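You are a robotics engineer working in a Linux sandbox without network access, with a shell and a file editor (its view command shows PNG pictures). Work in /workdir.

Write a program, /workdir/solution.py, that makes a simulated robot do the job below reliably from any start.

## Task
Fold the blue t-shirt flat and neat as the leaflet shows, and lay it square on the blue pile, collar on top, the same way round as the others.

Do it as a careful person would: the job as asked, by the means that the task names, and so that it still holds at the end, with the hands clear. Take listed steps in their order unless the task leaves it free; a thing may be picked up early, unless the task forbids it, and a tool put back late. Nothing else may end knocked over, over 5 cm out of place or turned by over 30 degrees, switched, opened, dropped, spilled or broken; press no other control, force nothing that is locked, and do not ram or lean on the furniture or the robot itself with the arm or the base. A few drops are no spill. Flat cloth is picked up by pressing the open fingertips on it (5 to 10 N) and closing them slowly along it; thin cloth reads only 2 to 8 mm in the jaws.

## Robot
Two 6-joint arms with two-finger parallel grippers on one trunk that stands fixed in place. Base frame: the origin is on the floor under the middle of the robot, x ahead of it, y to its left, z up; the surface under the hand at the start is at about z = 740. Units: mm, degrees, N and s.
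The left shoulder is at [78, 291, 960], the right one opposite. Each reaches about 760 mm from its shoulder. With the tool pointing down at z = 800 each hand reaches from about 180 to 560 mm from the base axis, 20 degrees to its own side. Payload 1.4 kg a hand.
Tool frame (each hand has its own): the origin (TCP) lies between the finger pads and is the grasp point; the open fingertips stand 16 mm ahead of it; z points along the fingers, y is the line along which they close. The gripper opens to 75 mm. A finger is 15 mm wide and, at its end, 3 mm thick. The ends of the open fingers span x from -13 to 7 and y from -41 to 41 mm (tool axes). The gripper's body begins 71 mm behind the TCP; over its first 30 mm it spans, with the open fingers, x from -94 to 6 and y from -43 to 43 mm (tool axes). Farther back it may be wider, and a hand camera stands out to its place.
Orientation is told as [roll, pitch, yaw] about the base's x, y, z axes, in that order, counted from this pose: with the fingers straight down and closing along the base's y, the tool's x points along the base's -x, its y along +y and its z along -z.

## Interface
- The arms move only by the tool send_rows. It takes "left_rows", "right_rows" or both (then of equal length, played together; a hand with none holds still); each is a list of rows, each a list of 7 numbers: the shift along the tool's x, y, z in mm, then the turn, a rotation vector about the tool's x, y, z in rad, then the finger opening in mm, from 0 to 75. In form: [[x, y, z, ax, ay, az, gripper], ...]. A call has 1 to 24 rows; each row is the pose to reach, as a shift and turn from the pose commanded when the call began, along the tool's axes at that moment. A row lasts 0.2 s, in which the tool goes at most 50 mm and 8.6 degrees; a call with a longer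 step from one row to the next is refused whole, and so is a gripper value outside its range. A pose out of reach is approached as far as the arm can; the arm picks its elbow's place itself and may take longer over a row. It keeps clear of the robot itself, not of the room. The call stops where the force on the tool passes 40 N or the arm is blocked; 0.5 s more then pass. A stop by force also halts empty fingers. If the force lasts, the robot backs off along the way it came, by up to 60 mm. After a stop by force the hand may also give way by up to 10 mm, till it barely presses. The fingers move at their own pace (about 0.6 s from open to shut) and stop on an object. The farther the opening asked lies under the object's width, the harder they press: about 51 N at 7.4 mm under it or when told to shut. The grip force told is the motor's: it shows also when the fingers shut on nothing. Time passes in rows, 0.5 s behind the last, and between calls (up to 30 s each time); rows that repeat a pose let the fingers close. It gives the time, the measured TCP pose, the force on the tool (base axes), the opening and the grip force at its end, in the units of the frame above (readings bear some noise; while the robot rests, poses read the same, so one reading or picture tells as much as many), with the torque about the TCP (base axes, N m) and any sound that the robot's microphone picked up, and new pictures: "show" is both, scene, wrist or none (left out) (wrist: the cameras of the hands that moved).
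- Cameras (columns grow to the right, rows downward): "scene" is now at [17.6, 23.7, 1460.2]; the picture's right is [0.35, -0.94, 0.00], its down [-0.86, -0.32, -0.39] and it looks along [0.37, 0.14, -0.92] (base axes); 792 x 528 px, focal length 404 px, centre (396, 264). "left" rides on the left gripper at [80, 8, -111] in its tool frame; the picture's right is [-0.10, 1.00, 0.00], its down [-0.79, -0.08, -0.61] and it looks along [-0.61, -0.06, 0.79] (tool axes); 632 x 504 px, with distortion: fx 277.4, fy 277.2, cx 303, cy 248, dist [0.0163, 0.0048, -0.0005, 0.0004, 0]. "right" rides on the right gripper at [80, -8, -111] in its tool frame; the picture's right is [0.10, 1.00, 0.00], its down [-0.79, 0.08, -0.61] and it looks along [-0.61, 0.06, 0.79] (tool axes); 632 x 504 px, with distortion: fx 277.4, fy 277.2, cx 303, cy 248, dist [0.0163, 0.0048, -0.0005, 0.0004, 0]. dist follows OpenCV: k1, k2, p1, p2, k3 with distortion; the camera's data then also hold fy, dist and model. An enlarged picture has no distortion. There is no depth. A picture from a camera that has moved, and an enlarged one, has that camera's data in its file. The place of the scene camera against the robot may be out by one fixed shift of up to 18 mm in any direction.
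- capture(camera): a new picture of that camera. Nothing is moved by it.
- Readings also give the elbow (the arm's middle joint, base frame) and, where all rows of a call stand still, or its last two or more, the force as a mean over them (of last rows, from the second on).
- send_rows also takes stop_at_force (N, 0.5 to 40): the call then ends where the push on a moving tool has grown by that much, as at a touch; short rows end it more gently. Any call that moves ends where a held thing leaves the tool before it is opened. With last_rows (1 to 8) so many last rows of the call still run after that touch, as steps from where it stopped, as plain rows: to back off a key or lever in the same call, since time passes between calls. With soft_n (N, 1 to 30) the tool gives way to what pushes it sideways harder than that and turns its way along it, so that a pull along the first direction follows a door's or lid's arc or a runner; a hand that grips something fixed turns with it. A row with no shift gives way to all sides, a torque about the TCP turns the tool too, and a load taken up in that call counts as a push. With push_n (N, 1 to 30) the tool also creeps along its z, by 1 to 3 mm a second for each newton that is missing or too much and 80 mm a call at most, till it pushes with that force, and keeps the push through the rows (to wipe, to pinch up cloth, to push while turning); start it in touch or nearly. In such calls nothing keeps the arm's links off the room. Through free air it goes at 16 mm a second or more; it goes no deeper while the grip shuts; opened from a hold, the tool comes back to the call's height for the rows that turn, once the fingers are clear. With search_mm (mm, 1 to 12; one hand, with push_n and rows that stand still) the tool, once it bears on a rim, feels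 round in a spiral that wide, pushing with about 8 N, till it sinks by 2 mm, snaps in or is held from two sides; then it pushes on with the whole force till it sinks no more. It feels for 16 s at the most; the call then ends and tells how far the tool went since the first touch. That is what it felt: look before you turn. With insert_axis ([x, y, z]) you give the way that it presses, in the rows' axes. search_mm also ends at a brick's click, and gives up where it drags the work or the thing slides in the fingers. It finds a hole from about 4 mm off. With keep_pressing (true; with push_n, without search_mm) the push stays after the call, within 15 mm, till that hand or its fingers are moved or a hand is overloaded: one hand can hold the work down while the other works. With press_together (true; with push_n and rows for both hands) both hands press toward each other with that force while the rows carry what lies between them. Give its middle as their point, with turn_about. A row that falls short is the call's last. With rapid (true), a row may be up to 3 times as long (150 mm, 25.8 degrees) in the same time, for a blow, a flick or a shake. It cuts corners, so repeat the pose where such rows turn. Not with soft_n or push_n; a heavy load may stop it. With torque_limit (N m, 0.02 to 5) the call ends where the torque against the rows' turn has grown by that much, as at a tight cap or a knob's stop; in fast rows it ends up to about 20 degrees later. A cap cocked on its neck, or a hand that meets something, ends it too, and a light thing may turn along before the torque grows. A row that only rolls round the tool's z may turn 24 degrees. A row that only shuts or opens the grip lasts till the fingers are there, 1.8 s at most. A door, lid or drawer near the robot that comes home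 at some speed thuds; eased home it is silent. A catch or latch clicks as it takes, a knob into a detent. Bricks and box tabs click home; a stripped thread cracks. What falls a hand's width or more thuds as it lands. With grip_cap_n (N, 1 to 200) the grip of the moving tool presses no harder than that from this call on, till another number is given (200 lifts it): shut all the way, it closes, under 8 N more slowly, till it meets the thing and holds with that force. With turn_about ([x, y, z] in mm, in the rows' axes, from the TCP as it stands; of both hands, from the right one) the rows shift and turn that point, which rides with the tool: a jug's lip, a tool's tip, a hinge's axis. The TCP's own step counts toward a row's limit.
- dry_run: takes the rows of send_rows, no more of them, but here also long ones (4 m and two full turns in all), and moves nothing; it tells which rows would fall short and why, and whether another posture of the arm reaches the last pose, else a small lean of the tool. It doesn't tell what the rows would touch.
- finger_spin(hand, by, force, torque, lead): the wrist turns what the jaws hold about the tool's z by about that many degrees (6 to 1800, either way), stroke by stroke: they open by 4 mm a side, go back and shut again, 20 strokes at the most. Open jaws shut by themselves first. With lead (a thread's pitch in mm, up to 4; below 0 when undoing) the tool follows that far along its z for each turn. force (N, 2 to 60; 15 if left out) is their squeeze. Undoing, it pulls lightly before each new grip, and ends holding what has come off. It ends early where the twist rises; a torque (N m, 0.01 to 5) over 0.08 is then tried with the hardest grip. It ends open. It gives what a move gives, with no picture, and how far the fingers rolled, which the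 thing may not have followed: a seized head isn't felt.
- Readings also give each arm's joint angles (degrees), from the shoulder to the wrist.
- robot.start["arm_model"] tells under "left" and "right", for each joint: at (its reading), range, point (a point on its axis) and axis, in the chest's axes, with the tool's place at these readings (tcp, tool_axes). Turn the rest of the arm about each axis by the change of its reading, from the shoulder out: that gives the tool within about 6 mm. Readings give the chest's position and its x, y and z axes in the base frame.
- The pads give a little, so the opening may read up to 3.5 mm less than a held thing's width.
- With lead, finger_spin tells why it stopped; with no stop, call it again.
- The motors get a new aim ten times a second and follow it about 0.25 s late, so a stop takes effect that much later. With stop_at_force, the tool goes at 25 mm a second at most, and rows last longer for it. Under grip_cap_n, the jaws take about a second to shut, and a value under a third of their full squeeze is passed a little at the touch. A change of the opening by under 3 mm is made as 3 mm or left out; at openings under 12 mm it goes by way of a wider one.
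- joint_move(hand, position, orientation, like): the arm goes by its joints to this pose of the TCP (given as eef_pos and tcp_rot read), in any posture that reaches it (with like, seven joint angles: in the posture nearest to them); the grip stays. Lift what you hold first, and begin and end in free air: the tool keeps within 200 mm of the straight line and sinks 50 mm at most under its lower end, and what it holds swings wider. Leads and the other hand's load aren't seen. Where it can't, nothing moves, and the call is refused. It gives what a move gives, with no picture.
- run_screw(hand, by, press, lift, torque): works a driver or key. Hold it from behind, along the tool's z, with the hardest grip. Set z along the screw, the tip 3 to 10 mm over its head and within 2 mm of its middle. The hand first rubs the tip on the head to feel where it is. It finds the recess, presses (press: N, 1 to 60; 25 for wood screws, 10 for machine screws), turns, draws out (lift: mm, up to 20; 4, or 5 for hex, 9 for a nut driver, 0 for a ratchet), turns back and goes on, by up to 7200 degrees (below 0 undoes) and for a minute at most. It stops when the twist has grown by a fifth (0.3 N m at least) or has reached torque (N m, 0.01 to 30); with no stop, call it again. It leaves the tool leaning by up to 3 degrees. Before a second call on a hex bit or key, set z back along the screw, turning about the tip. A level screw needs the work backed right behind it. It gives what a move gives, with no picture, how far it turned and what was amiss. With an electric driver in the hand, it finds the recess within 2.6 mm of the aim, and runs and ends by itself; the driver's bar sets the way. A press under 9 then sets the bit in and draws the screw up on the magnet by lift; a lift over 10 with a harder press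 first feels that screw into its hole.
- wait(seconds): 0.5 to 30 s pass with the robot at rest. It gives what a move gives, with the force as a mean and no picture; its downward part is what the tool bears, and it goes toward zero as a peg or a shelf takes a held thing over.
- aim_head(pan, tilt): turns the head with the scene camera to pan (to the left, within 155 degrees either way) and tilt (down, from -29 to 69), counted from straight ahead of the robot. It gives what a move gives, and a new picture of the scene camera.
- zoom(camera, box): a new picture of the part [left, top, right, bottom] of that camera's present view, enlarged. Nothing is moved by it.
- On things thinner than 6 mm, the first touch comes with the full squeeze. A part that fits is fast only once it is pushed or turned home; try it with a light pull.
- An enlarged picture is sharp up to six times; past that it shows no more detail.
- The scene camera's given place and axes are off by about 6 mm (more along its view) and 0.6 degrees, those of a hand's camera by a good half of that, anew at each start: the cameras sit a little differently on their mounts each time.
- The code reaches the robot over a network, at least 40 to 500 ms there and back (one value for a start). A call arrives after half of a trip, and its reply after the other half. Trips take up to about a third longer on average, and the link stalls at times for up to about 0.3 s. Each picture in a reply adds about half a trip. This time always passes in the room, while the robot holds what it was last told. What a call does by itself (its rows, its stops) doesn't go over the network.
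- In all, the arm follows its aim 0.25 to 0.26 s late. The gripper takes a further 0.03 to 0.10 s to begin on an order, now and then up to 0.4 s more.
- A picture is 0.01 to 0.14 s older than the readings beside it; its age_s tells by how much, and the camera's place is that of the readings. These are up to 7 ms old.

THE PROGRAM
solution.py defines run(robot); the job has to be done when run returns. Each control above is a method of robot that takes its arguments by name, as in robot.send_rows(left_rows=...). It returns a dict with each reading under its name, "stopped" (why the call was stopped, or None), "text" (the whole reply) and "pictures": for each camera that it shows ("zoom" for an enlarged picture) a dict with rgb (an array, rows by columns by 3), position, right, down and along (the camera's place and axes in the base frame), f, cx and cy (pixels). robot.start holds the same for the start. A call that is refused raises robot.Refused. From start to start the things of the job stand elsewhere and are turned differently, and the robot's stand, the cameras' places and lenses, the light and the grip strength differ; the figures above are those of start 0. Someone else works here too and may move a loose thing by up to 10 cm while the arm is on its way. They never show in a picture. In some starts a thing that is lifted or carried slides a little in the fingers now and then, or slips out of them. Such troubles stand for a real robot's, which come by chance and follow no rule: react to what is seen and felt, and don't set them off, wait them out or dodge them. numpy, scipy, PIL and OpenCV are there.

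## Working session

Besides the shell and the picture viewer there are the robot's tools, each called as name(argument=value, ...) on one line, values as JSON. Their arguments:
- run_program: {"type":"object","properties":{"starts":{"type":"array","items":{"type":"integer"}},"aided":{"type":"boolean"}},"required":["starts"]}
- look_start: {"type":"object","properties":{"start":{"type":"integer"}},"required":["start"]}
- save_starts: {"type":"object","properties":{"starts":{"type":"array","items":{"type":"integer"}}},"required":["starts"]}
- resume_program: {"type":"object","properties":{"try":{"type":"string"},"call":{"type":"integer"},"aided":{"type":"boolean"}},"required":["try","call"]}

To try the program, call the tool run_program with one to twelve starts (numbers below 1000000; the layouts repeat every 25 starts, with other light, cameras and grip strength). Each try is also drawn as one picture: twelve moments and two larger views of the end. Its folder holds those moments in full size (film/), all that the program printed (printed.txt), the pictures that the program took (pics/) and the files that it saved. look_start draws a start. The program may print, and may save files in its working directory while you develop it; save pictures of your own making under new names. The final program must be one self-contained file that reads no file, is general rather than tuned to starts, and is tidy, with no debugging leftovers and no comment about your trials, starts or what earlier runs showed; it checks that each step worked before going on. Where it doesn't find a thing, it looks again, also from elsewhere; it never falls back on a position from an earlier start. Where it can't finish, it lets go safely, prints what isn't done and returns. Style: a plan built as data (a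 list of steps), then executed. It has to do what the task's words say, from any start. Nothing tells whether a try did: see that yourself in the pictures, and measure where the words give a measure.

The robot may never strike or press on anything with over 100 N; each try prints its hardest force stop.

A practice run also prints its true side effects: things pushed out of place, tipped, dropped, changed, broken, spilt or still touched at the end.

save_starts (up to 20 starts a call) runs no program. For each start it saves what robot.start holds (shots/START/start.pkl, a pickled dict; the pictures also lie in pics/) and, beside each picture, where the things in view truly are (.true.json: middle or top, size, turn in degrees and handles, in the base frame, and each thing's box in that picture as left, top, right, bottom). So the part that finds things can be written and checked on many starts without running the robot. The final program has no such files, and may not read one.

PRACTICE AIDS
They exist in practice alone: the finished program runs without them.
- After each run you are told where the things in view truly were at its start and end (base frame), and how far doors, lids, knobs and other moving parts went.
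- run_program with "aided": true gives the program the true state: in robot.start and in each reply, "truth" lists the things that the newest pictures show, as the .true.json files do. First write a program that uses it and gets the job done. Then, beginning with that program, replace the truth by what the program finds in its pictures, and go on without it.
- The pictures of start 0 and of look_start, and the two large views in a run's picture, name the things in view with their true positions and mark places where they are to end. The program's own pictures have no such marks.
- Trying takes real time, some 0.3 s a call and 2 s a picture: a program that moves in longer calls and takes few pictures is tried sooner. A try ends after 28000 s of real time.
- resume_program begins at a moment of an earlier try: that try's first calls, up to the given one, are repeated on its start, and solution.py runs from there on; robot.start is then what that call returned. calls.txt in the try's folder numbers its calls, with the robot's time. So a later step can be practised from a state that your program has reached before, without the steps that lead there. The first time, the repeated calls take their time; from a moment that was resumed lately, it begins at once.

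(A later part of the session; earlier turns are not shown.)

```bash
cd /workdir/src && cat b_see.py
```

```text
# ---------------------------------------------------------------- the shirt's shape

class Spot:
    """A place on the table with a direction: u runs from hem to collar, v to the left of that."""

    def __init__(self, point, angle):
        self.point, self.angle = vec(point[0], point[1], TABLE), float(angle)
        self.u, self.v = heading(angle), heading(angle + 90)

    def at(self, u, v=0.0, z=0.0):
        return self.point + sum(np.multiply.outer(*pair) for pair in ((u, self.u), (v, self.v), (z, UP)))

    def moved(self, u, v=0.0, by=0.0):
        return Spot(self.at(u, v), self.angle + by)

    def local(self, point):
        return (point - self.point) @ self.u, (point - self.point) @ self.v

    def corners(self, u, v, z=0.0):
        return self.at(*grid([-u, u], [-v, v], [0, z]))

    def __repr__(self):  # DEV
        return f"Spot(({self.point[0]:.1f},{self.point[1]:.1f}),{self.angle:.1f})"  # DEV


def polyline(corners, step=8.0):
    corners = np.array(corners, float)
    return np.concatenate([np.linspace(a, b, int(np.linalg.norm(b - a) / step) + 1, endpoint=False)
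                           for a, b in zip(corners, corners[1:])])


NECK = 434.0                        # from the hem to the back of the neck
LEFT_HALF = polyline([(0, 0), (0, 166), (260, 165), (247, 200), (337, 256), (404, 137), (431, 72),
                      (445, 52), (436, 30), (NECK, 0)])
OUTLINE = np.r_[LEFT_HALF, LEFT_HALF * (1, -1)]
BLUE, YELLOW, RED, WHITE = range(4)
PRINT = np.array([(u, v + middle, ink) for ink, middle in ((YELLOW, 41), (RED, 0), (WHITE, -41))
                  for u in (-16, -6, 6, 16) for v in (-13, 0, 13)]
                 + [(u, v, YELLOW) for u in (34, 42) for v in (-40, 0, 40)]
                 + [(u, v + side, BLUE) for u in (27, 38) for v in (-40, 0, 40) for side in (-14, 14)]
                 + [(-24, v, BLUE) for v in range(-50, 51, 20)]
                 + [(u, v, BLUE) for u in (-12, 0, 12) for v in (-65, 65)], float)
PILE = (115.0, 95.0, 42.0)          # half length, half width and height
PRINT_TO_PILE = 48.0                # from the print of the top shirt to the pile's middle


# ---------------------------------------------------------------- seeing

def project(cam, points):
    d = points - cam["position"]
    depth = np.maximum(d @ cam["along"], 1.0)
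    return np.stack([cam["cx"] + cam["f"] * (d @ cam["right"]) / depth,
                     cam["cy"] + cam["f"] * (d @ cam["down"]) / depth], -1)


def cast(cam, pixels, z):
    """Where the rays through these pixels meet the height z."""
    rays = (cam["along"] + (pixels[..., :1] - cam["cx"]) / cam["f"] * cam["right"]
            + (pixels[..., 1:] - cam["cy"]) / cam["f"] * cam["down"])
    return cam["position"] + rays * ((z - cam["position"][2]) / rays[..., 2:])


def blue(rgb):
    c = cv2.GaussianBlur(rgb.astype(np.float32), (0, 0), 0.8)
    return (c[..., 2] - c[..., 0]) / (c[..., 2] + c[..., 0] + 25) > 0.06


def opened(mask, size):
    return cv2.morphologyEx(mask.astype(np.uint8), cv2.MORPH_OPEN, np.ones((size, size)))


def outlines(mask):
    return cv2.findContours(mask, cv2.RETR_EXTERNAL, cv2.CHAIN_APPROX_NONE)[0]


class View:
    """A picture redrawn as seen from above at one height; pixel [i, j] is i mm ahead, j to the left."""

    CORNER, SIZE = vec(100, -560, 0), (760, 1300)

    def __init__(self, cam, height):
        self.cam, self.z = cam, TABLE + height
        corners = np.array([[0, 0], [self.SIZE[1], 0], self.SIZE[::-1], [0, self.SIZE[0]]], np.float32)
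        pixels = project(cam, self.CORNER + np.c_[corners[:, ::-1], [self.z] * 4])
        warp = cv2.getPerspectiveTransform(pixels.astype(np.float32), corners)
        self.rgb = cv2.warpPerspective(cam["rgb"], warp, self.SIZE[::-1])
        mask = opened(blue(self.rgb), 3)
        self.blue = mask > 0
        self.cloth = cv2.drawContours(mask, outlines(mask), -1, 1, -1)
        self.hidden_to = cast(cam, project(cam, vec(PLATE[1][0], 0, PLATE[1][2])), self.z)[0] + 10

    def index(self, points):
        ij = np.clip(np.rint(points - self.CORNER)[..., :2], 0, np.array(self.SIZE) - 1).astype(int)
        return ij[..., 0], ij[..., 1]

    def without(self, pile):
        corners = pile.corners(PILE[0] + 12, PILE[1] + 12, PILE[2])
        seen = cast(self.cam, project(self.cam, corners), self.z) - self.CORNER
        cv2.fillConvexPoly(self.cloth, cv2.convexHull(seen[:, 1::-1].astype(np.int32)), 0)
        return self

    def piece(self):
        """Outline of the largest piece of cloth."""
        found = max(outlines(self.cloth), key=cv2.contourArea, default=None)
        if found is None or cv2.contourArea(found) < 20000:
            raise Failed("the shirt is not in sight")
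        return self.CORNER + np.c_[found[:, 0, ::-1], np.full(len(found), TABLE)]

    def reach(self, starts, direction, limit=480):
        """How far the cloth goes on from each start."""
        on = self.cloth[self.index(starts[..., None, :] + np.arange(limit)[:, None] * direction)]
        return on.argmin(-1) - 0.5

    def band(self, spot, stations):
        """The spot, set on the middle line of a band of cloth, and the band's widths at these stations."""
        for _ in range(2):
            left, right = (self.reach(spot.at(stations), s * spot.v) for s in (1, -1))
            slope, offset = np.polyfit(stations, (left - right) / 2, 1)
            spot = spot.moved(0, offset, np.degrees(np.arctan(slope)))
        return spot, left + right

    def match(self, score, marks, guess, reach, swing):
        """The spot near the guess where the marks (u, v, layer) gather the most score, and its mean."""
        layer, step, turn_step = marks[:, 2].astype(int), 6.0, 3.0
        for _ in range(4):
            dx, dy = grid(*[np.arange(-np.ceil(reach / step), np.ceil(reach / step) + 1) * step] * 2)
            shifts, best = np.c_[dx, dy, 0 * dx], (-np.inf, None)
            for by in np.arange(-np.ceil(swing / turn_step), np.ceil(swing / turn_step) + 1) * turn_step:
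                spot = guess.moved(0, 0, by)
                total = score[(layer, *self.index(spot.at(marks[:, 0], marks[:, 1]) + shifts[:, None]))].mean(1)
                if total.max() > best[0]:
                    best = (total.max(), Spot(spot.point + shifts[total.argmax()], spot.angle))
            guess, reach, swing, step, turn_step = best[1], 1.5 * step, 1.5 * turn_step, step / 2.5, turn_step / 2.5
        return guess, best[0]

    def match_outline(self, outline, guess, reach=60, swing=15):
        rim = self.cloth - cv2.erode(self.cloth, np.ones((3, 3), np.uint8))
        rim[:max(int(self.hidden_to - self.CORNER[0]), 0)] = 0
        near = np.maximum(1 - cv2.distanceTransform(1 - rim, cv2.DIST_L2, 3) / 9, 0)
        return self.match(near[None], np.c_[outline, np.zeros(len(outline))], guess, reach, swing)

    def inks(self):
        r, g, b = np.moveaxis(cv2.GaussianBlur(self.rgb.astype(np.float32), (0, 0), 1.0), -1, 0)
        inked = (cv2.morphologyEx(self.cloth, cv2.MORPH_CLOSE, np.ones((25, 25))) > 0) & ~self.blue & (r > 90)
        red = inked & (r - g > np.maximum(0.17 * r, g - b))
        yellow = inked & (g - b > np.maximum(0.2 * r, r - g))
        layers = [self.blue, yellow, red, inked & ~red & ~yellow]
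        return np.array([cv2.GaussianBlur(m.astype(np.float32), (0, 0), 3.0) for m in layers])

    def match_print(self, guess, reach, swing):
        """The three coloured blocks on the chest: the middle of the red one."""
        return self.match(self.inks(), PRINT, guess, reach, swing)

    def find_print(self):
        """The same, wherever it lies."""
        inks = self.inks()
        centres = cv2.connectedComponentsWithStats(opened(inks[RED] > 0.5, 9))[3][1:]
        found = [self.match(inks, PRINT, Spot(self.CORNER[:2] + c[::-1], 0), 12, 180) for c in centres]
        return max(found, key=lambda f: f[1], default=(None, 0))


class Eyes:
    """The head camera, with its place corrected by what it has seen."""

    def __init__(self, robot):
        self.robot, self.error, self.whole = robot, np.zeros(3), None

    def corrected(self, picture):
        cam = {key: np.asarray(picture[key]) for key in ("rgb", "right", "down", "along", "f", "cx", "cy")}
        return {**cam, "position": np.array(picture["position"], float) - self.error}

    def aim(self, pan, tilt):
        self.whole = self.robot.aim_head(pan=pan, tilt=tilt)["pictures"]["scene"]

    def zoom(self, points):
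        """An enlarged picture that takes in these points."""
        pixels, size = project(self.corrected(self.whole), points), np.array(self.whole["rgb"].shape[1::-1])
        half = min((np.ptp(pixels, axis=0) / size).max(), 1.0) * size / 2
        middle = np.clip((pixels.min(0) + pixels.max(0)) / 2, half, size - half)
        box = [int(round(edge)) for edge in np.r_[middle - half, middle + half]]
        return self.robot.zoom(camera="scene", box=box)["pictures"]["zoom"]

    def view(self, points, height):
        return View(self.corrected(self.zoom(points)), height)

    def fingertip_error(self, tip, axes):
        """How far from its reading a shut fingertip is seen, where it stands out against blue cloth."""
        cam = self.corrected(self.zoom(Spot(tip, 0).corners(55, 55) + (tip[2] - TABLE) * UP))
        rows, columns = np.nonzero(opened(~blue(cam["rgb"]), 5))
        seen = cast(cam, np.c_[columns, rows], tip[2]) - tip
        along = tip - cast(cam, project(cam, tip - 10 * axes[:, 2]), tip[2])
        seen = seen[np.linalg.norm(seen, axis=1) < 45]
        depth = seen @ along / np.linalg.norm(along)
        if len(seen) < 500 or depth.max() > 38:
            return None
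        return seen[depth > depth.max() - 2].mean(0) + vec(4.5, 1.7, 0)    # the edge that shows is the near one
```

```bash
cd /workdir/src && cat c_job.py
```

```text
# ---------------------------------------------------------------- the job

PARK = {h: (vec(130, 520 * SIDE[h], 965), ori(60 * SIDE[h])) for h in HANDS}
HEAD_POSES = [(12, 64), (25, 58), (0, 58)]
WORK_AREA = Spot((465, 100), 0).corners(295, 500)
GYRATION = 110.0                    # mean radius at which the table bears the pile

# A pinch: where the inner finger stands, the way from the outer finger to it, the opening, the tool's axes.
Grip = namedtuple("Grip", "point inward opening axes")


def glide(start, goal):
    """Spots along the steady bend that leads from the start to the goal."""
    by = wrap(goal.angle - start.angle)
    chord = goal.point - start.point
    share = np.linspace(0, 1, int(np.linalg.norm(chord) / 15) + 2)
    length = share * np.sinc(share * by / 360) / np.sinc(by / 360)
    return [Spot(start.point + turn(UP, (s - 1) * by / 2) @ chord * k, start.angle + s * by) for s, k in zip(share, length)]


def push_line(start, goal):
    """For pushing the pile along that bend: the heading into the side to push on, the push's skew, and its place."""
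    by = wrap(goal.angle - start.angle)
    u, v = start.moved(0, 0, by / 2).local(goal.point)
    side = 90 * round(np.degrees(np.arctan2(v, u)) / 90)
    skew = np.arctan2(v, u) - np.radians(side)
    lever = GYRATION**2 * np.radians(by) / max(np.hypot(u, v), 1)
    return side, np.degrees(skew), -(lever + PILE[side // 90 % 2] * np.sin(skew)) / np.cos(skew)


class Job:
    def __init__(self, robot):
        self.arms, self.eyes = Arms(robot), Eyes(robot)
        self.shirt = self.pile = self.packet = None     # at the hem's middle, the pile's and the fold's
        self.first_side = self.near_edge = self.print_to_middle = None

    # ------------------------------------------------------------ finding things

    def survey(self):
        self.arms.travel(PARK)
        for pose in HEAD_POSES:
            self.eyes.aim(*pose)
            self.picture = self.eyes.zoom(WORK_AREA)
            if self.locate():
                return
        raise Failed("the shirt and the pile were not both found")

    def locate(self):
        cam = self.eyes.corrected(self.picture)
        mark, score = View(cam, PILE[2]).find_print()
        log("pile", mark, score)  # DEV
        if score < 0.5:
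            return False
        self.set_pile(mark.moved(PRINT_TO_PILE))
        view = View(cam, 2).without(self.pile)
        piece = view.piece()
        self.shirt, score = view.match_outline(OUTLINE, Spot((piece.min(0) + piece.max(0)) / 2, 0).moved(-NECK / 2))
        log("shirt", self.shirt, score)  # DEV
        return score > 0.4

    def set_pile(self, spot):
        self.pile = spot
        self.arms.obstacles["pile"] = (self.pile.point, turn(UP, self.pile.angle), np.array(PILE))

    def calibrate(self):
        """Set the camera's height by the shirt's size, and its place by the fingertips held over the shirt."""
        view = View(self.eyes.corrected(self.picture), 2)
        scale = max(np.arange(0.955, 1.046, 0.005), key=lambda s: view.match_outline(OUTLINE * s, self.shirt, 8, 1)[1])
        self.eyes.error[2] = (view.cam["position"][2] - view.z) * (1 - 1 / scale)
        for ahead in (430, 460, 400):
            tips = {h: self.shirt.at(ahead - self.shirt.point[0], 70 * SIDE[h]) for h in HANDS}
            tips = {h: p + (view.cam["position"] - p) * 0.105 for h, p in tips.items()}
            axes = {h: turn(vec(0, 1, 0), 12) @ ori(-90 * SIDE[h], 35) for h in HANDS}
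            self.arms.travel({h: (tips[h], axes[h]) for h in HANDS}, dict.fromkeys(HANDS, 0))
            errors = [e for h in HANDS if (e := self.eyes.fingertip_error(*self.arms.measured(h))) is not None]
            log("scale", scale, "tips", errors)  # DEV
            if len(errors) == 2 and np.linalg.norm(errors[0] - errors[1]) < 18:
                break
        else:
            raise Failed("the fingertips were not seen clearly")
        self.eyes.error += np.mean(errors, 0)
        if not self.locate():
            raise Failed("the shirt and the pile were not both found")
        self.near_edge = self.shirt.point[0]
        self.first_side = -1 if self.shirt.point[1] > 0 else 1
        frame = turn(vec(0, 1, 0), 30)      # the leaflet leans back behind the shirt's left shoulder
        self.arms.obstacles["leaflet"] = (self.shirt.at(NECK, 435) + frame @ vec(50, 0, 150), frame, vec(50, 300, 160))

    def look(self, spot, half_length, half_width, height):
        """Take the arms out of the way and look at the cloth about this spot."""
        self.arms.travel(PARK)
        return self.eyes.view(spot.corners(half_length, half_width), height).without(self.pile)

    # ------------------------------------------------------------ taking and leaving cloth

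    def grip_at(self, hand, point, inward, opening, spread, other=None):
        """The roomiest pinch that closes within the spread of the inward heading."""
        off, flip, tilt = grid(np.arange(-spread, spread + 1, 5.0), [-90, 90], np.arange(-15, 38, 5.0))
        axes, ways = ori(inward + off + flip, tilt), np.array([heading(inward + a) for a in off])
        middle = point - ways * opening / 2
        tips = np.stack([middle - 4 * UP, point - 4 * UP + 0 * ways, middle + 50 * UP], 1)
        balls = other and posture(OTHER[hand], other.point, other.axes)[2]
        i, room = self.arms.choose(hand, tips, np.repeat(axes[:, None], 3, 1), abs(off) + 0.3 * abs(tilt), balls)
        log("grip", hand, point, "off", off[i], "yaw", inward + off[i] + flip[i], "tilt", tilt[i], "room", round(room))  # DEV
        return Grip(point, ways[i], opening, axes[i])

    def pinch(self, grips, force=4.5):
        """Press the open fingertips on the cloth and draw the outer ones in. True if all hands hold it."""
        arms = self.arms
        middle = {h: g.point - g.inward * g.opening / 2 for h, g in grips.items()}
        arms.travel({h: (middle[h] + 55 * UP, g.axes) for h, g in grips.items()}, {h: g.opening for h, g in grips.items()})
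        hands = list(grips)
        for attempt in range(3):
            arms.move({h: [(middle[h] + (8 + arms.droop(h, grips[h].opening)) * UP, None, grips[h].opening)] for h in hands})
            arms.press(hands, force + 2.5 * attempt)
            shares = np.minimum(np.arange(1, 10) / 7, 1)
            arms.move({h: [(arms.aim[h][0] + grips[h].inward * grips[h].opening / 2 * s, None, grips[h].opening * (1 - s))
                           for s in shares] for h in hands})
            hands = [h for h in hands if not arms.holds(h)]
            if not hands:
                return True
            log("MISSED", hands)  # DEV
            arms.shift(dict.fromkeys(hands, 25 * UP))
            middle = {h: middle[h] + 6 * grips[h].inward for h in hands}
        return False

    def play(self, poses, **options):
        self.arms.move(poses, **options)
        if not all(map(self.arms.holds, poses)):
            raise Failed("the cloth slipped out of the fingers")

    def carry(self, tips, **options):
        """Carry the pinched cloth along {hand: tips}."""
        self.play(self.arms.course(tips, {h: self.arms.aim[h][1] for h in tips}), **options)

    def abreast(self, stations, apart):
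        """Poses of two hands that face each other and close along u, at stations (spot, height, pitch, give).

        The hands lean away from the robot, by the same angle times each station's give, as far as reach asks."""
        tilts, best = np.arange(10, 56, 5.0), None
        tips = {h: np.array([spot.at(0, apart * SIDE[h], z) for spot, z, *_ in stations]) for h in HANDS}
        for lean in range(0, 61, 10):
            axes = {h: np.stack([turn(spot.v, pitch - give * lean) @ ori(spot.angle - 90 * SIDE[h], tilts)
                                 for spot, _, pitch, give in stations], 1) for h in HANDS}
            (left, left_balls), (right, right_balls) = (self.arms.slack(h, tips[h], axes[h]) for h in HANDS)
            room = np.minimum(np.minimum.outer(left.min(-1), right.min(-1)),
                              arm_gap(left_balls[:, None], right_balls).min(-1) - 10)
            merit = np.minimum(room, 12) - 0.1 * (np.add.outer(abs(tilts - 30), abs(tilts - 30)) + lean)
            picks = np.unravel_index(merit.argmax(), merit.shape)
            if best is None or merit.max() > best[0]:
                best = merit.max(), {h: [(p, a, None) for p, a in zip(tips[h], axes[h][i])] for h, i in zip(HANDS, picks)}
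                note = tilts[list(picks)], lean, round(room[picks])  # DEV
        log("abreast", *note[:2], "room", note[2])  # DEV
        return best[1]

    def let_go(self, sweeps, opening, axes=None):
        """Open, stroke the pinched part flat and lift the hands off."""
        tips = {h: self.arms.aim[h][0] + self.arms.droop(h, opening) * UP for h in sweeps}
        self.arms.move({h: [(tips[h], None, opening)] * 2 + [(tips[h] + by, None, None)] for h, by in sweeps.items()}, step=12)
        self.arms.lift(list(sweeps))

    def lay(self, tips, sweeps, opening, wanted=None):
        """Carry the cloth along {hand: tips} and leave it there."""
        count = len(next(iter(tips.values())))
        poses = self.arms.course({h: np.r_[tips[h], [tips[h][-1] + sweeps[h]]] for h in tips},
                                 wanted or {h: self.arms.aim[h][1] for h in tips},
                                 np.minimum(np.arange(1, count + 2) / count, 1))
        self.play({h: poses[h][:-1] for h in poses})
        self.let_go(sweeps, opening)

    # ------------------------------------------------------------ the leaflet's steps

    def fold_side(self, order):
        """One hand takes the sleeve and the other the side by the hem; both lay them over the back."""
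        side, shirt = self.first_side * order, self.shirt
        far, near = HANDS[::side]
        inward, outward = shirt.angle - 90 * side, shirt.v * side
        low = max(35, 228 - shirt.at(0, 132 * side)[0])
        wide = P("ON", 36)
        grips = {far: self.grip_at(far, shirt.at(333, 228 * side), inward, 30, 45)}
        grips[near] = self.grip_at(near, shirt.at(low, (168 - wide) * side), inward, wide, 20, grips[far])
        grips[far] = self.grip_at(far, grips[far].point, inward, 30, 45, grips[near])
        if not self.pinch(grips):
            raise Failed("the side could not be pinched")
        # The first side also draws the shirt toward the middle, where both hands reach the second.
        pull = max(-side * shirt.point[1] - np.interp(shirt.point[0], (200, 295), (28, 0)), 0) * (order > 0)
        t = np.linspace(0, np.pi, 17)[1:]
        tips = {}
        for h, crease, arch, clear in ((far, P("WF", 92), P("HF", 85), 55 if side > 0 else 15), (near, P("WN", 88), P("HN", 42), 10)):
            u, v = shirt.local(self.arms.measured(h)[0])
            height = np.maximum(arch * np.sin(t) + 3 + (P("EN", 15) - 3) * t / np.pi, clear * (t < 1.5) * (pull > 8))
            tips[h] = shirt.at(u, side * (pull + crease + (abs(v) - crease) * np.cos(t)), height + self.arms.ground[h] - TABLE)
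        if pull > 8:
            self.carry({h: np.linspace(self.arms.measured(h)[0] + 8 * UP, tips[h][0], 6) for h in tips}, step=12)
        self.lay(tips, {far: -outward * P("SWF", 25), near: -outward * P("SWN", 20)}, 24)
        self.shirt = shirt.moved(0, side * (pull + 8))

    def check_first_side(self):
        view = self.look(self.shirt.moved(NECK / 2), 260, 300, 3)
        rest = OUTLINE[OUTLINE[:, 1] * self.first_side < 70]
        self.shirt, score = view.match_outline(rest, self.shirt)
        edge = view.reach(self.shirt.at(np.linspace(50, 410, 10)), self.shirt.v * self.first_side)
        log("half", self.shirt, score, edge)  # DEV
        if score < 0.4 or edge.max() > 125:
            raise Failed("the first side does not lie folded in")

    def check_strip(self):
        view = self.look(self.shirt.moved(NECK / 2), 260, 200, 6)
        strip, widths = view.band(self.shirt, np.linspace(50, 400, 15))
        neck = np.median(view.reach(strip.at(350, np.linspace(-20, 20, 5)), strip.u)) + 350
        hem = -np.median(view.reach(strip.at(100, np.linspace(-60, 60, 7)), -strip.u)) + 100
        self.shirt = strip.moved(hem if strip.at(hem)[0] > view.hidden_to else neck - NECK)
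        log("strip", self.shirt, "length", neck - hem, widths)  # DEV
        if widths.max() > 230:
            raise Failed("the sides do not lie folded in")

    def draw_clear(self):
        """Slide the strip away by its neck, till there is room for the hands at the hem."""
        short = 222 - self.shirt.at(0, vec(-62, 62))[:, 0].min()
        if short < 4:
            return
        start, best = self.shirt.at(NECK - 26), None
        for h in HANDS:
            way = start - arm_base(h)
            tilt, spin = grid(np.arange(0, 61, 5.0), np.arange(-90, 91, 15.0))
            axes = ori(np.degrees(np.arctan2(way[1], way[0])), tilt, spin)
            tips = self.shirt.at(*grid(NECK - 26 + vec(0, short), [0], [0, 50]))
            i, room = self.arms.choose(h, tips, np.repeat(axes[:, None], 4, 1), 0.3 * tilt + 0.05 * abs(spin))
            best = max(filter(None, [best, (min(room, 15) - tilt[i] / 10, h, axes[i])]), key=lambda b: b[0])
        log("drag", best[:2], short)  # DEV
        _, hand, axes = best
        self.arms.travel({hand: (start + 50 * UP, axes)}, {hand: 0})
        self.arms.move({hand: [(start + 9 * UP, None, None)]})
        self.arms.press([hand], 4)
        self.arms.shift({hand: short * self.shirt.u}, step=8)
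        self.arms.lift([hand])
        self.shirt = self.shirt.moved(short)
        self.check_strip()

    def facing(self, spot, pitch=0.0):
        """Axes for two hands that face each other across the spot and close along its u."""
        return {h: turn(spot.v, pitch) @ ori(spot.angle - 90 * SIDE[h], 30) for h in HANDS}

    def fold_hem(self):
        """Both hands raise the hem, draw the strip in, and lay the hem on the collar."""
        shirt, apart, axes = self.shirt, P("HV", 58), self.facing(self.shirt)
        if not self.pinch({h: Grip(shirt.at(32, apart * SIDE[h]), shirt.u, 36, axes[h]) for h in HANDS}):
            raise Failed("the hem could not be pinched")
        top = Spot((230, np.clip(shirt.point[1], -40, 40)), shirt.angle)
        self.carry({h: np.linspace(self.arms.aim[h][0], top.at(0, apart * SIDE[h], 190), 9)[1:] for h in HANDS}, step=20)
        view = self.eyes.view(top.moved(280).corners(110, 140), 3)
        neck = 240 + np.median(view.reach(top.at(240, np.linspace(-20, 20, 5)), top.u))
        log("neck", neck)  # DEV
        if not 255 < neck < 360:
            raise Failed("the collar is not where the raised hem should have drawn it")
        t = np.linspace(0, np.pi / 2, 13)[1:]
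        self.lay({h: top.at((neck - P("HS", 54)) * np.sin(t), apart * SIDE[h], 30 + 160 * np.cos(t)) for h in HANDS},
                 dict.fromkeys(HANDS, 25 * top.u), 24, self.facing(top, 15))
        self.packet = top.moved(neck - 210)

    def check_packet(self):
        view = self.look(self.packet.moved(110), 190, 190, 10)
        packet, widths = view.band(self.packet, np.linspace(35, 175, 11))
        across = packet.at(100, np.linspace(-65, 65, 9))
        back, ahead = np.median(view.reach(across, -packet.u)), np.median(view.reach(across, packet.u))
        self.packet, self.length = packet.moved(100 - back), back + ahead
        log("packet", self.packet, "length", back + ahead, widths)  # DEV
        if widths.max() > 235 or not 170 < back + ahead < 270:
            raise Failed("the shirt is not folded to the size of the pile")

    def turn_round(self):
        """The open fingertips bear on the packet and turn it, so that its fold lies away from the robot."""
        middle = self.packet.moved(self.length / 2)
        goal = Spot((max(self.near_edge + 105, 385), -75), 180 + self.landing().angle / 2)
        t, best = np.linspace(0, 1, 26), None
        tips = middle.point + np.outer(t, goal.point - middle.point)
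        for h in HANDS:
            way, first = grid([-1, 1], np.arange(-180, 180, 10.0))
            by = way * (way * (goal.angle - middle.angle) % 360 + P("LAG", 15))
            axes = ori((middle.angle + first)[:, None] + np.outer(by, t))
            i, room = self.arms.choose(h, tips, axes, abs(by) / 10)
            best = max(filter(None, [best, (min(room, 15) - abs(by[i]) / 10, h, axes[i], by[i])]), key=lambda b: b[0])
        _, hand, axes, by = best
        log("twirl", hand, by, best[0])  # DEV
        self.arms.travel({hand: (tips[0] + 70 * UP, axes[0])}, {hand: 75})
        self.arms.move({hand: [(tips[0] + 12 * UP, None, None)]})
        self.arms.press([hand], P("TF", 4))
        height = self.arms.aim[hand][0][2] - TABLE
        self.arms.move({hand: [(tip + height * UP, a, None) for tip, a in zip(tips, axes)]})
        self.arms.lift([hand], 70)
        self.packet = goal.moved(-self.length / 2)

    # ------------------------------------------------------------ onto the pile

    def find_pile(self, guess, reach=120):
        mark, score = self.eyes.view(guess.corners(230, 230), PILE[2]).match_print(guess.moved(-PRINT_TO_PILE), reach, 40)
        log("pile", mark.moved(PRINT_TO_PILE), score)  # DEV
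        if score < 0.5:
            raise Failed("the pile is not in sight")
        self.set_pile(mark.moved(PRINT_TO_PILE))

    def landing(self):
        """A place for the pile that both hands reach, and that an easy push brings it to."""
        def effort(spot):
            _, skew, offset = push_line(self.pile, spot)
            return (skew / 25) ** 2 + (offset / 50) ** 2 + ((spot.point[0] - 390) / 50) ** 2 + ((spot.angle + 8) / 15) ** 2
        return min((Spot((x, P("LY", 175)), angle) for x in np.arange(max(self.near_edge + 110, 350), 450, 10)
                    for angle in range(-25, 11, 5)), key=effort)

    def slide(self, goal, leans):
        """The left hand's open fingers push the pile over the table by one of its sides."""
        pile, arms = self.pile, self.arms
        side, _, offset = push_line(pile, goal)
        half, across = PILE[:2][::-1 if side % 180 else 1]
        offset = np.clip(offset, 58 - across, across - 58)
        faces = [s.moved(0, 0, side).moved(-half - 8, offset) for s in glide(pile, goal)]
        tips = np.array([faces[0].at(-22)] + [f.point for f in faces])
        lean, spin, roll = grid(leans, [0, 180], [0, -5, 5, -10, 10])
        axes = ori(np.array([f.angle for f in faces[:1] + faces]), lean[:, None], spin[:, None])
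        axes = np.array([[turn(f.u, r) for f in faces[:1] + faces] for r in roll]) @ axes
        del arms.obstacles["pile"]
        i, room = arms.choose("left", tips, axes, 0.3 * abs(lean - leans[0]) + (180 - spin) / 30 + 2 * abs(roll))
        log("slide", pile, goal, "side", side, "skew", _, "offset", offset, "lean", lean[i], "spin", spin[i], "roll", roll[i], "room", round(room))  # DEV
        self.set_pile(pile)
        arms.travel({"left": (tips[0] + 95 * UP, axes[i, 0])}, {"left": 75})
        arms.move({"left": [(tips[0] + (7 + arms.droop("left", 75)) * UP, None, None)]})
        arms.press(["left"], 3)
        tips[:, 2] = arms.measured("left")[0][2] + P("PH", 3)
        arms.move({"left": [(tip, a, None) for tip, a in zip(tips, axes[i])]}, step=P("PV", 16))
        self.set_pile(goal)
        arms.move({"left": [(tips[-1] - 22 * faces[-1].u + z * UP, None, None) for z in (0, 95)]})
        arms.travel(PARK)

    def fetch_pile(self):
        """The pile stands beyond the right hand's reach: slide it nearer for the laying."""
        self.find_pile(self.pile)
        self.home = self.pile
        self.slide(self.landing(), [0, -10, 10, -20, 20, -30])
        self.find_pile(self.pile)

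    def turn_over(self):
        """Both hands lift the packet by its fold and lay it on the pile from the collar's end, face up."""
        fold, pile, opening = self.packet.moved(0, 0, 180), self.pile, P("FO", 44)
        fold.angle = wrap(fold.angle)
        depth = opening - 8
        end, high = pile.moved(depth - self.length / 2 + P("DU", 0), P("DV", 0)), PILE[2] + self.length - depth + P("CLR", 18)
        t = np.linspace(0, 1, 13)
        along, height = 100 * (2 - np.sin(t * np.pi / 2) - t), PILE[2] + P("EZ", 22) + 72 * (np.cos(t * np.pi / 2) + 1 - t)
        scoop = P("FS", 8)
        stations = [(fold.moved(-depth), 0, scoop, 0), (fold.moved(-depth - 20), 80, scoop, 0.2),
                    (fold.moved(-depth - 50), high, 0, 0.7), (end.moved(205), high, 0, 1)]
        stations += [(end.moved(a), z, -P("EP", 10) * s, 1 - s) for a, z, s in zip(along, height, t)]
        poses = self.abreast(stations, P("FV", 60))
        if not self.pinch({h: Grip(poses[h][0][0], -fold.u, opening, poses[h][0][1]) for h in HANDS}):
            raise Failed("the fold could not be pinched")
        self.play({h: poses[h][1:4] for h in HANDS}, step=25, hold=1)
        if P("pics", 0): self.eyes.zoom(pile.corners(190, 190, 200))  # DEV
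        self.play({h: poses[h][4:] for h in HANDS})
        if P("pics", 0): self.eyes.zoom(pile.corners(190, 190, 200))  # DEV
        self.let_go(dict.fromkeys(HANDS, -P("SW", 25) * end.u), P("REL", 30))

    def check_pile(self):
        self.arms.travel(PARK)
        view = self.eyes.view(self.pile.corners(170, 170), 62)
        mark, score = view.match_print(self.pile, 70, 40)
        log("on pile", np.array(self.pile.local(mark.point)), wrap(mark.angle - self.pile.angle), score)  # DEV
        self.print_to_pile = (*mark.local(self.pile.point), self.pile.angle - mark.angle)
        self.mark = mark

    def return_pile(self):
        mark = self.home.moved(*self.pile.local(self.mark.point), self.mark.angle - self.pile.angle)
        self.slide(self.home, [20, 30, 10])
        mark, score = self.eyes.view(self.home.corners(200, 200), 62).match_print(mark, 70, 30)
        self.set_pile(mark.moved(*self.print_to_pile))
        log("home", np.array(self.home.local(self.pile.point)), self.pile.angle - self.home.angle, score)  # DEV


PLAN = [
    ("find the shirt and the pile", Job.survey),
    ("set the camera by the fingertips", Job.calibrate),
    ("fold the first side and sleeve in", Job.fold_side, 1),
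    ("check the first side", Job.check_first_side),
    ("fold the second side and sleeve in", Job.fold_side, -1),
    ("check both sides", Job.check_strip),
    ("make room at the hem", Job.draw_clear),
    ("fold the hem to the collar", Job.fold_hem),
    ("check the packet's size", Job.check_packet),
    ("turn the packet round", Job.turn_round),
    ("check the packet again", Job.check_packet),
    ("slide the pile within reach of both hands", Job.fetch_pile),
    ("turn the packet over onto the pile", Job.turn_over),
    ("check how it lies", Job.check_pile),
    ("slide the pile back to its place", Job.return_pile),
]


def run(robot):
    job = Job(robot)
    first = dev_begin(job, robot)  # DEV
    for done, (name, step, *arguments) in enumerate(PLAN):
        if dev_step(job, done, first, name): continue  # DEV
        try:
            step(job, *arguments)
        except (Failed, robot.Refused) as trouble:
            log("FAILED", name, trouble)  # DEV
            print(f"Stopped, as {trouble}. Not done: " + "; ".join(s[0] for s in PLAN[done:]))
            return
    print("The shirt is folded and lies on the pile.")
```

```bash
cd /workdir/src && cat dev_head.py x_dev.py mk.py fake.py sheet.py pin.py
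```

```text
import warnings; warnings.filterwarnings('ignore')
import numpy as _np, pickle as _pk, base64 as _b64
_np.set_printoptions(precision=1,suppress=True,linewidth=250,legacy='1.25')
_LOG=open('log.txt','w')
def log(*a): print(*[round(float(x),2) if isinstance(x,(float,_np.floating)) else x for x in a],file=_LOG,flush=True)
_D={'calls':0,'par':{},'truth':None}
def P(name,default): return _D['par'].get(name,default)
def trace(s,hs):
    L=s.last
    for h in hs:
        m,R=s.measured(h); e=Rotation.from_matrix(R@DOWN).as_euler('ZYX',degrees=True)*[1,-1,1]
        log(f"  t={L['clock']} {h[0]} aim {s.aim[h][0]} err {m-s.aim[h][0]} ori {e.round()} F {L[h+'_force']} gap {L[h+'_finger_gap']}")
    for l in L['text'].split('\n'):
        k=l.split(':')[0]
        if l and not any(k.endswith(x) for x in('clock','mean force','stops so far','eef_pos','tcp_rot','_force','torque','finger_gap','joint angles','elbow','chest position','chest axes','tilt',"z of")): log('>',l)
class _Spy:
    def __init__(s,r): s.r=r; s.start=r.start; s.Refused=r.Refused
    def __getattr__(s,n):
        def f(**k):
            out=getattr(s.r,n)(**k); _D['calls']+=1
            if n=='zoom':
                log('zoom call',_D['calls'],_D.get('name'))
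                for t in out.get('truth',[]):
                    if t['name']=='blue t-shirt': log('  TRUTH c',t['centre'],'own',t['own_corners'],'top',t['top_z'],'neck',t['neck'],'corners',t['corners'])
                    elif t['name']=='folded blue t-shirt' and t['centre'][2]>762: log('  TRUTH pile',t['centre'],t['yaw']+90,t['tilt'])
            return out
        return f
def dev_begin(job,robot):
    job.arms.robot=job.eyes.robot=_Spy(robot)
    key=min(STATES,key=lambda k:abs(k-robot.start['clock']),default=None)
    if key is not None and robot.start['clock']>1:
        st=_pk.loads(_b64.b64decode(STATES[key])); _D['calls']=st['calls']
        for k,v in st['job'].items(): setattr(job,k,Spot(*v[1:]) if isinstance(v,tuple) and v[0]=='S' else v)
        job.eyes.error=st['error']; job.arms.obstacles=st['obstacles']; job.arms.gap=st['gap']; job.eyes.whole={**st['whole'],'rgb':_np.zeros((528,792,3))}; job.arms.aim=st['aim']
        _D['layout']=st['layout']; return st['step']
    return 0
def dev_step(job,i,first,name):
    if i<first or i>STOP: return True
    if i==2: _D['layout']=int(_np.argmin([_np.abs(_np.r_[job.shirt.point[:2],job.pile.point[:2],job.pile.angle*2]-_np.array(l)*[1,1,1,1,2]).sum() for l in LAYOUTS]))
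    _D['par']={**COMMON,**VARIANTS.get(_D.get('layout'),{})}; _D['name']=name
    L=job.arms.last
    st=dict(step=i,calls=_D['calls'],job={k:('S',v.point,v.angle) if isinstance(v,Spot) else v for k,v in vars(job).items() if k not in('arms','eyes','picture')},error=job.eyes.error,obstacles=job.arms.obstacles,gap=job.arms.gap,aim=job.arms.aim,layout=_D.get('layout'),whole={k:v for k,v in (job.eyes.whole or {}).items() if k!='rgb'})
    log('STEP',i,name,'call',_D['calls'],'t',L['clock'],*(('layout',_D['layout'],_D['par'],'error',job.eyes.error) if i==max(first,2) else ()))
    with open('states.txt','a') as f: print(i,_D['calls'],_b64.b64encode(_pk.dumps(st)).decode(),file=f)
    return False
LAYOUTS=[(253,33,532,446,1),(197,0,331,366,20),(174,13,356,450,-21),(197,0,373,442,-25),(216,-137,464,295,-27),(219,-78,427,356,-16),(177,-23,387,432,10),(170,61,353,452,1),(297,50,528,471,28),(177,-25,427,434,23),(200,-157,385,347,-13),(197,0,345,402,12),(297,100,468,488,30),(176,24,374,436,-11),(297,100,423,475,0),(225,-54,470,322,16),(197,0,400,425,-18),(266,63,397,413,-6),(200,46,376,472,-17),(178,-51,327,365,-23),(180,-54,367,316,12),(197,0,407,397,-10),(247,50,467,448,24),(172,48,348,474,10),(222,120,407,493,19)]
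Job.length=215
"""mk.py [final] | [STOP=n] [COMMON={..}] [VARIANTS={..}] [R=run_dir:step,...]"""
import sys,re,os
os.chdir('/workdir/src')
body=''.join(open(f).read() for f in('a_core.py','b_see.py','c_job.py'))
if sys.argv[1:2]==['final']:
    body=''.join(l for l in body.splitlines(True) if '# DEV' not in l)
    assert not re.search(r'\bP\("',body)
    body=re.sub(r'\n{4,}','\n\n\n',body)
    open(sys.argv[2] if len(sys.argv)>2 else '../solution.py','w').write(body); sys.exit()
o=dict(STOP='99',COMMON='{}',VARIANTS='{}',R=''); o.update(a.split('=',1) for a in sys.argv[1:])
S={}
for r in filter(None,o['R'].split(',')):
    d,step=r.split(':'); d='/workdir/runs/'+d
    i,call,blob=[l.split() for l in open(d+'/states.txt') if l.split()[0]==step][0]
    t=[float(l.split()[1]) for l in open(d+'/calls.txt') if l.split()[0]==call][0]; S[t]=blob; print('resume',d,'call',call,'t',t)
open('../solution.py','w').write(open('dev_head.py').read()+f"STOP={o['STOP']}\nCOMMON={o['COMMON']}\nVARIANTS={o['VARIANTS']}\nSTATES={S}\n"+body+open('x_dev.py').read())
import sys,os,time,pickle,numpy as np
sys.path.insert(0,'/workdir/dev'); import importlib.util
sp=importlib.util.spec_from_file_location('f0','/workdir/dev/fake.py'); f0=importlib.util.module_from_spec(sp); sp.loader.exec_module(f0)
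os.makedirs('/tmp/fk',exist_ok=True)
ANG=[5.4,-0.1,0.2,-0.1,-0.7,2.2,-0.9,-1.1,0.1,-0.1,3.6,-0.1,-0.1,-0.3,-0.1,-1.4,0.1,-2.2,1.5,-0.9,-0.5,0.1,0.1,1.4,-1.9]
def one(k):
    os.makedirs(f'/tmp/fk/{k}',exist_ok=True); os.chdir(f'/tmp/fk/{k}')
    G={'print':lambda *a,**k:print(*a,**k) if 'file' in k or 'Stopped' in a[0] else None}; exec(compile(open('/workdir/solution.py').read(),'solution.py','exec'),G)
    J,Spot,Eyes=G['Job'],G['Spot'],G['Eyes']; l=G['LAYOUTS'][k]; PARK=G['PARK']
    class V:
        cam={'position':np.array([20,20,1460.])}; z=742
        def __init__(s,*a): pass
        def match_outline(s,o,g,*a): return g,1
        def reach(s,st,d): return np.full(len(st),63.)
        def without(s,p): return s
    def locate(s):
        s.shirt=Spot(l[:2],ANG[k]); s.set_pile(Spot(l[2:4],l[4])); s.length=215; return True
    Eyes.aim=lambda s,*a:setattr(s,"whole",f.start["pictures"]["scene"]); J.locate=locate; G['View']=V; Eyes.zoom=lambda s,p:s.whole; Eyes.view=lambda s,*a:V(); Eyes.fingertip_error=lambda s,*a:np.zeros(3)
    J.check_first_side=J.check_strip=J.check_packet=J.check_pile=lambda s:s.arms.travel(PARK)
    J.find_pile=lambda s,*a:None; J.return_pile=lambda s:s.slide(s.home,[20,30,10])
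    G['PLAN'][:]=[(n,getattr(J,f.__name__),*a) for n,f,*a in G['PLAN']]
    if os.environ.get('SKIP'):
        def skip(s): s.packet=Spot((325,np.clip(l[1],-40,40)),0)
        G['PLAN'][2:8]=[('skip',skip)]*6
    f=f0.Fake(k,G); t=time.time(); G['run'](f)
    rooms={}; step=None
    for ln in open('log.txt'):
        if ln.startswith('STEP'): step=ln.split()[1]
        if ' room ' in ln and not ln.startswith('STEP'):
            r=float(ln.split()[-1])
            if r<0: rooms[step+ln.split()[0]]=min(rooms.get(step+ln.split()[0],0),r)
        if ln.startswith('travel lack') and float(ln.split()[2])>0: rooms[step+'travel']=-float(ln.split()[2])
    return f'{k} t {round(f.t)} cpu {round(time.time()-t)} { {a:b for a,b in f.bad.items() if a[1]>30 or b<-7} } {rooms}'
if __name__=='__main__':
    from multiprocessing import Pool
    with Pool(2) as p:
        for r in p.imap(one,[int(a) for a in sys.argv[1:]] or range(25)): print(r,flush=True)
"""sheet.py RUN steps(comma; step index[:nth zoom]) x0 x1 y0 y1 scale cols z [starts]  -- top views of the zooms taken in those steps"""
import sys,glob,re,cv2,numpy as np
sys.path.insert(0,'/workdir/dev'); from rect import load,top
def zooms(d):
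    out={}; step=None; fs=sorted(glob.glob(d+'/pics/*zoom.png')); i=0; err=np.zeros(3)
    for l in open(d+'/log.txt'):
        if l.startswith('STEP'):
            step=int(l.split()[1])
            if 'error [' in l: err=np.array(l.split('error [')[1].split(']')[0].split(),float)
        if l.startswith('zoom call'):
            if i<len(fs): out.setdefault(step,[]).append(fs[i])
            i+=1
    return out,err
def dirs(runs,starts=None):
    ds=[d for r in runs.split(',') for d in sorted(glob.glob(f'/workdir/runs/{r}_*'),key=lambda d:int(d.split('start')[1]))]
    return [d for d in ds if not starts or d.split('start')[1] in starts.split(',')]
if __name__=='__main__':
    x0,x1,y0,y1=map(int,sys.argv[3:7]); s=float(sys.argv[7]); cols=int(sys.argv[8]); z=float(sys.argv[9]); ims=[]
    for d in dirs(sys.argv[1],sys.argv[10] if len(sys.argv)>10 else None):
        Z,err=zooms(d)
        for st in sys.argv[2].split(','):
            k,n=(list(map(int,st.split(':')))+[0])[:2]
            try: c=load(Z[k][n])
            except (KeyError,IndexError): continue
            c['position']=c['position']-err; im=top(c,z,x0,x1,y0,y1,s); im=(255*(im/255.)**.8).astype(np.uint8)
            cv2.putText(im,d.split('/')[-1].replace('_start','/')+':'+st,(30,30),0,.5,(255,255,0),2); ims.append(im)
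    while len(ims)%cols: ims.append(ims[0]*0)
    cv2.imwrite('/workdir/pics/m.png',np.vstack([np.hstack(ims[i:i+cols]) for i in range(0,len(ims),cols)])[:,:,::-1])
import sys,re
from sheet import *
# pin.py RUN steps : one line per pinch
for d in dirs(sys.argv[1],sys.argv[3] if len(sys.argv)>3 else None):
    step=None; prev={}
    for l in open(d+'/log.txt'):
        if l.startswith('STEP'): step=l.split()[1]
        m=re.match(r'  t=(\S+) (\w) aim \[(.*?)\] err \[(.*?)\] ori \[(.*?)\] F \[(.*?)\] gap (\S+)',l)
        if m:
            h=m[2]; r=dict(aim=np.array(m[3].split(),float),err=np.array(m[4].split(),float),ori=m[5].replace('.','').split(),F=np.array(m[6].split(','),float),gap=float(m[7]))
            p=prev.get(h)
            if p and p['gap']>20 and r['gap']<9 and r['aim'][2]<775 and step in sys.argv[2].split(','):
                print(d.split('start')[1].rjust(3),step,h,'xy',p['aim'][:2].round(),'z',p['aim'][2].round(),'meas',(p['aim'][2]+p['err'][2]).round(1),'F',p['F'][2],'ori',*p['ori'],'-> F',r['F'][2],'err',r['err'].round(),'gap',r['gap'])
            prev[h]=r
```

```bash
cd /workdir/src && python3 mk.py STOP=5 && ls /workdir/runs | tail -5 && cat /workdir/dev/rect.py
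```

```text
029_start11
030_start22
031_start11
032_start22
033_start22
import numpy as np,cv2,json,sys
def load(f):
    c=json.load(open(f.replace('.png','.json'))); c={k:(np.array(v) if isinstance(v,list) else v) for k,v in c.items()}
    c['rgb']=cv2.imread(f)[:,:,::-1].copy(); return c
def proj(c,P):
    d=P-c['position']; z=d@c['along']; x=d@c['right']/z; y=d@c['down']/z
    if 'dist' in c:
        k1,k2,p1,p2,k3=c['dist']; r=x*x+y*y; s=1+k1*r+k2*r*r
        x,y=x*s+2*p1*x*y+p2*(r+2*x*x),y*s+p1*(r+2*y*y)+2*p2*x*y
    return np.stack([c['cx']+c['f']*x,c['cy']+c.get('fy',c['f'])*y],-1)
def top(c,z=742,x0=100,x1=820,y0=-450,y1=650,s=1.,grid=True):
    X,Y=np.meshgrid(np.arange(x1,x0,-1/s),np.arange(y1,y0,-1/s),indexing='ij')
    uv=proj(c,np.stack([X,Y,np.full_like(X,z)],-1)).astype(np.float32)
    im=cv2.remap(c['rgb'],uv[...,0],uv[...,1],cv2.INTER_CUBIC)
    if grid:
        for x in range(-(-x0//50)*50,x1,50):
            for y in range(-(-y0//50)*50,y1,50): cv2.circle(im,(int((y1-y)*s),int((x1-x)*s)),1,(255,0,0),-1)
            cv2.putText(im,str(x),(0,int((x1-x)*s)+4),0,.4,(255,255,255))
        for y in range(-(-y0//50)*50,y1,50): cv2.putText(im,str(y),(int((y1-y)*s)-12,12),0,.4,(255,255,255))
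    return im
if __name__=='__main__':
    a=[int(v) for v in sys.argv[2:]]
    cv2.imwrite('/workdir/pics/m.png',top(load(sys.argv[1]),*a,s=1.4)[:,:,::-1])
```

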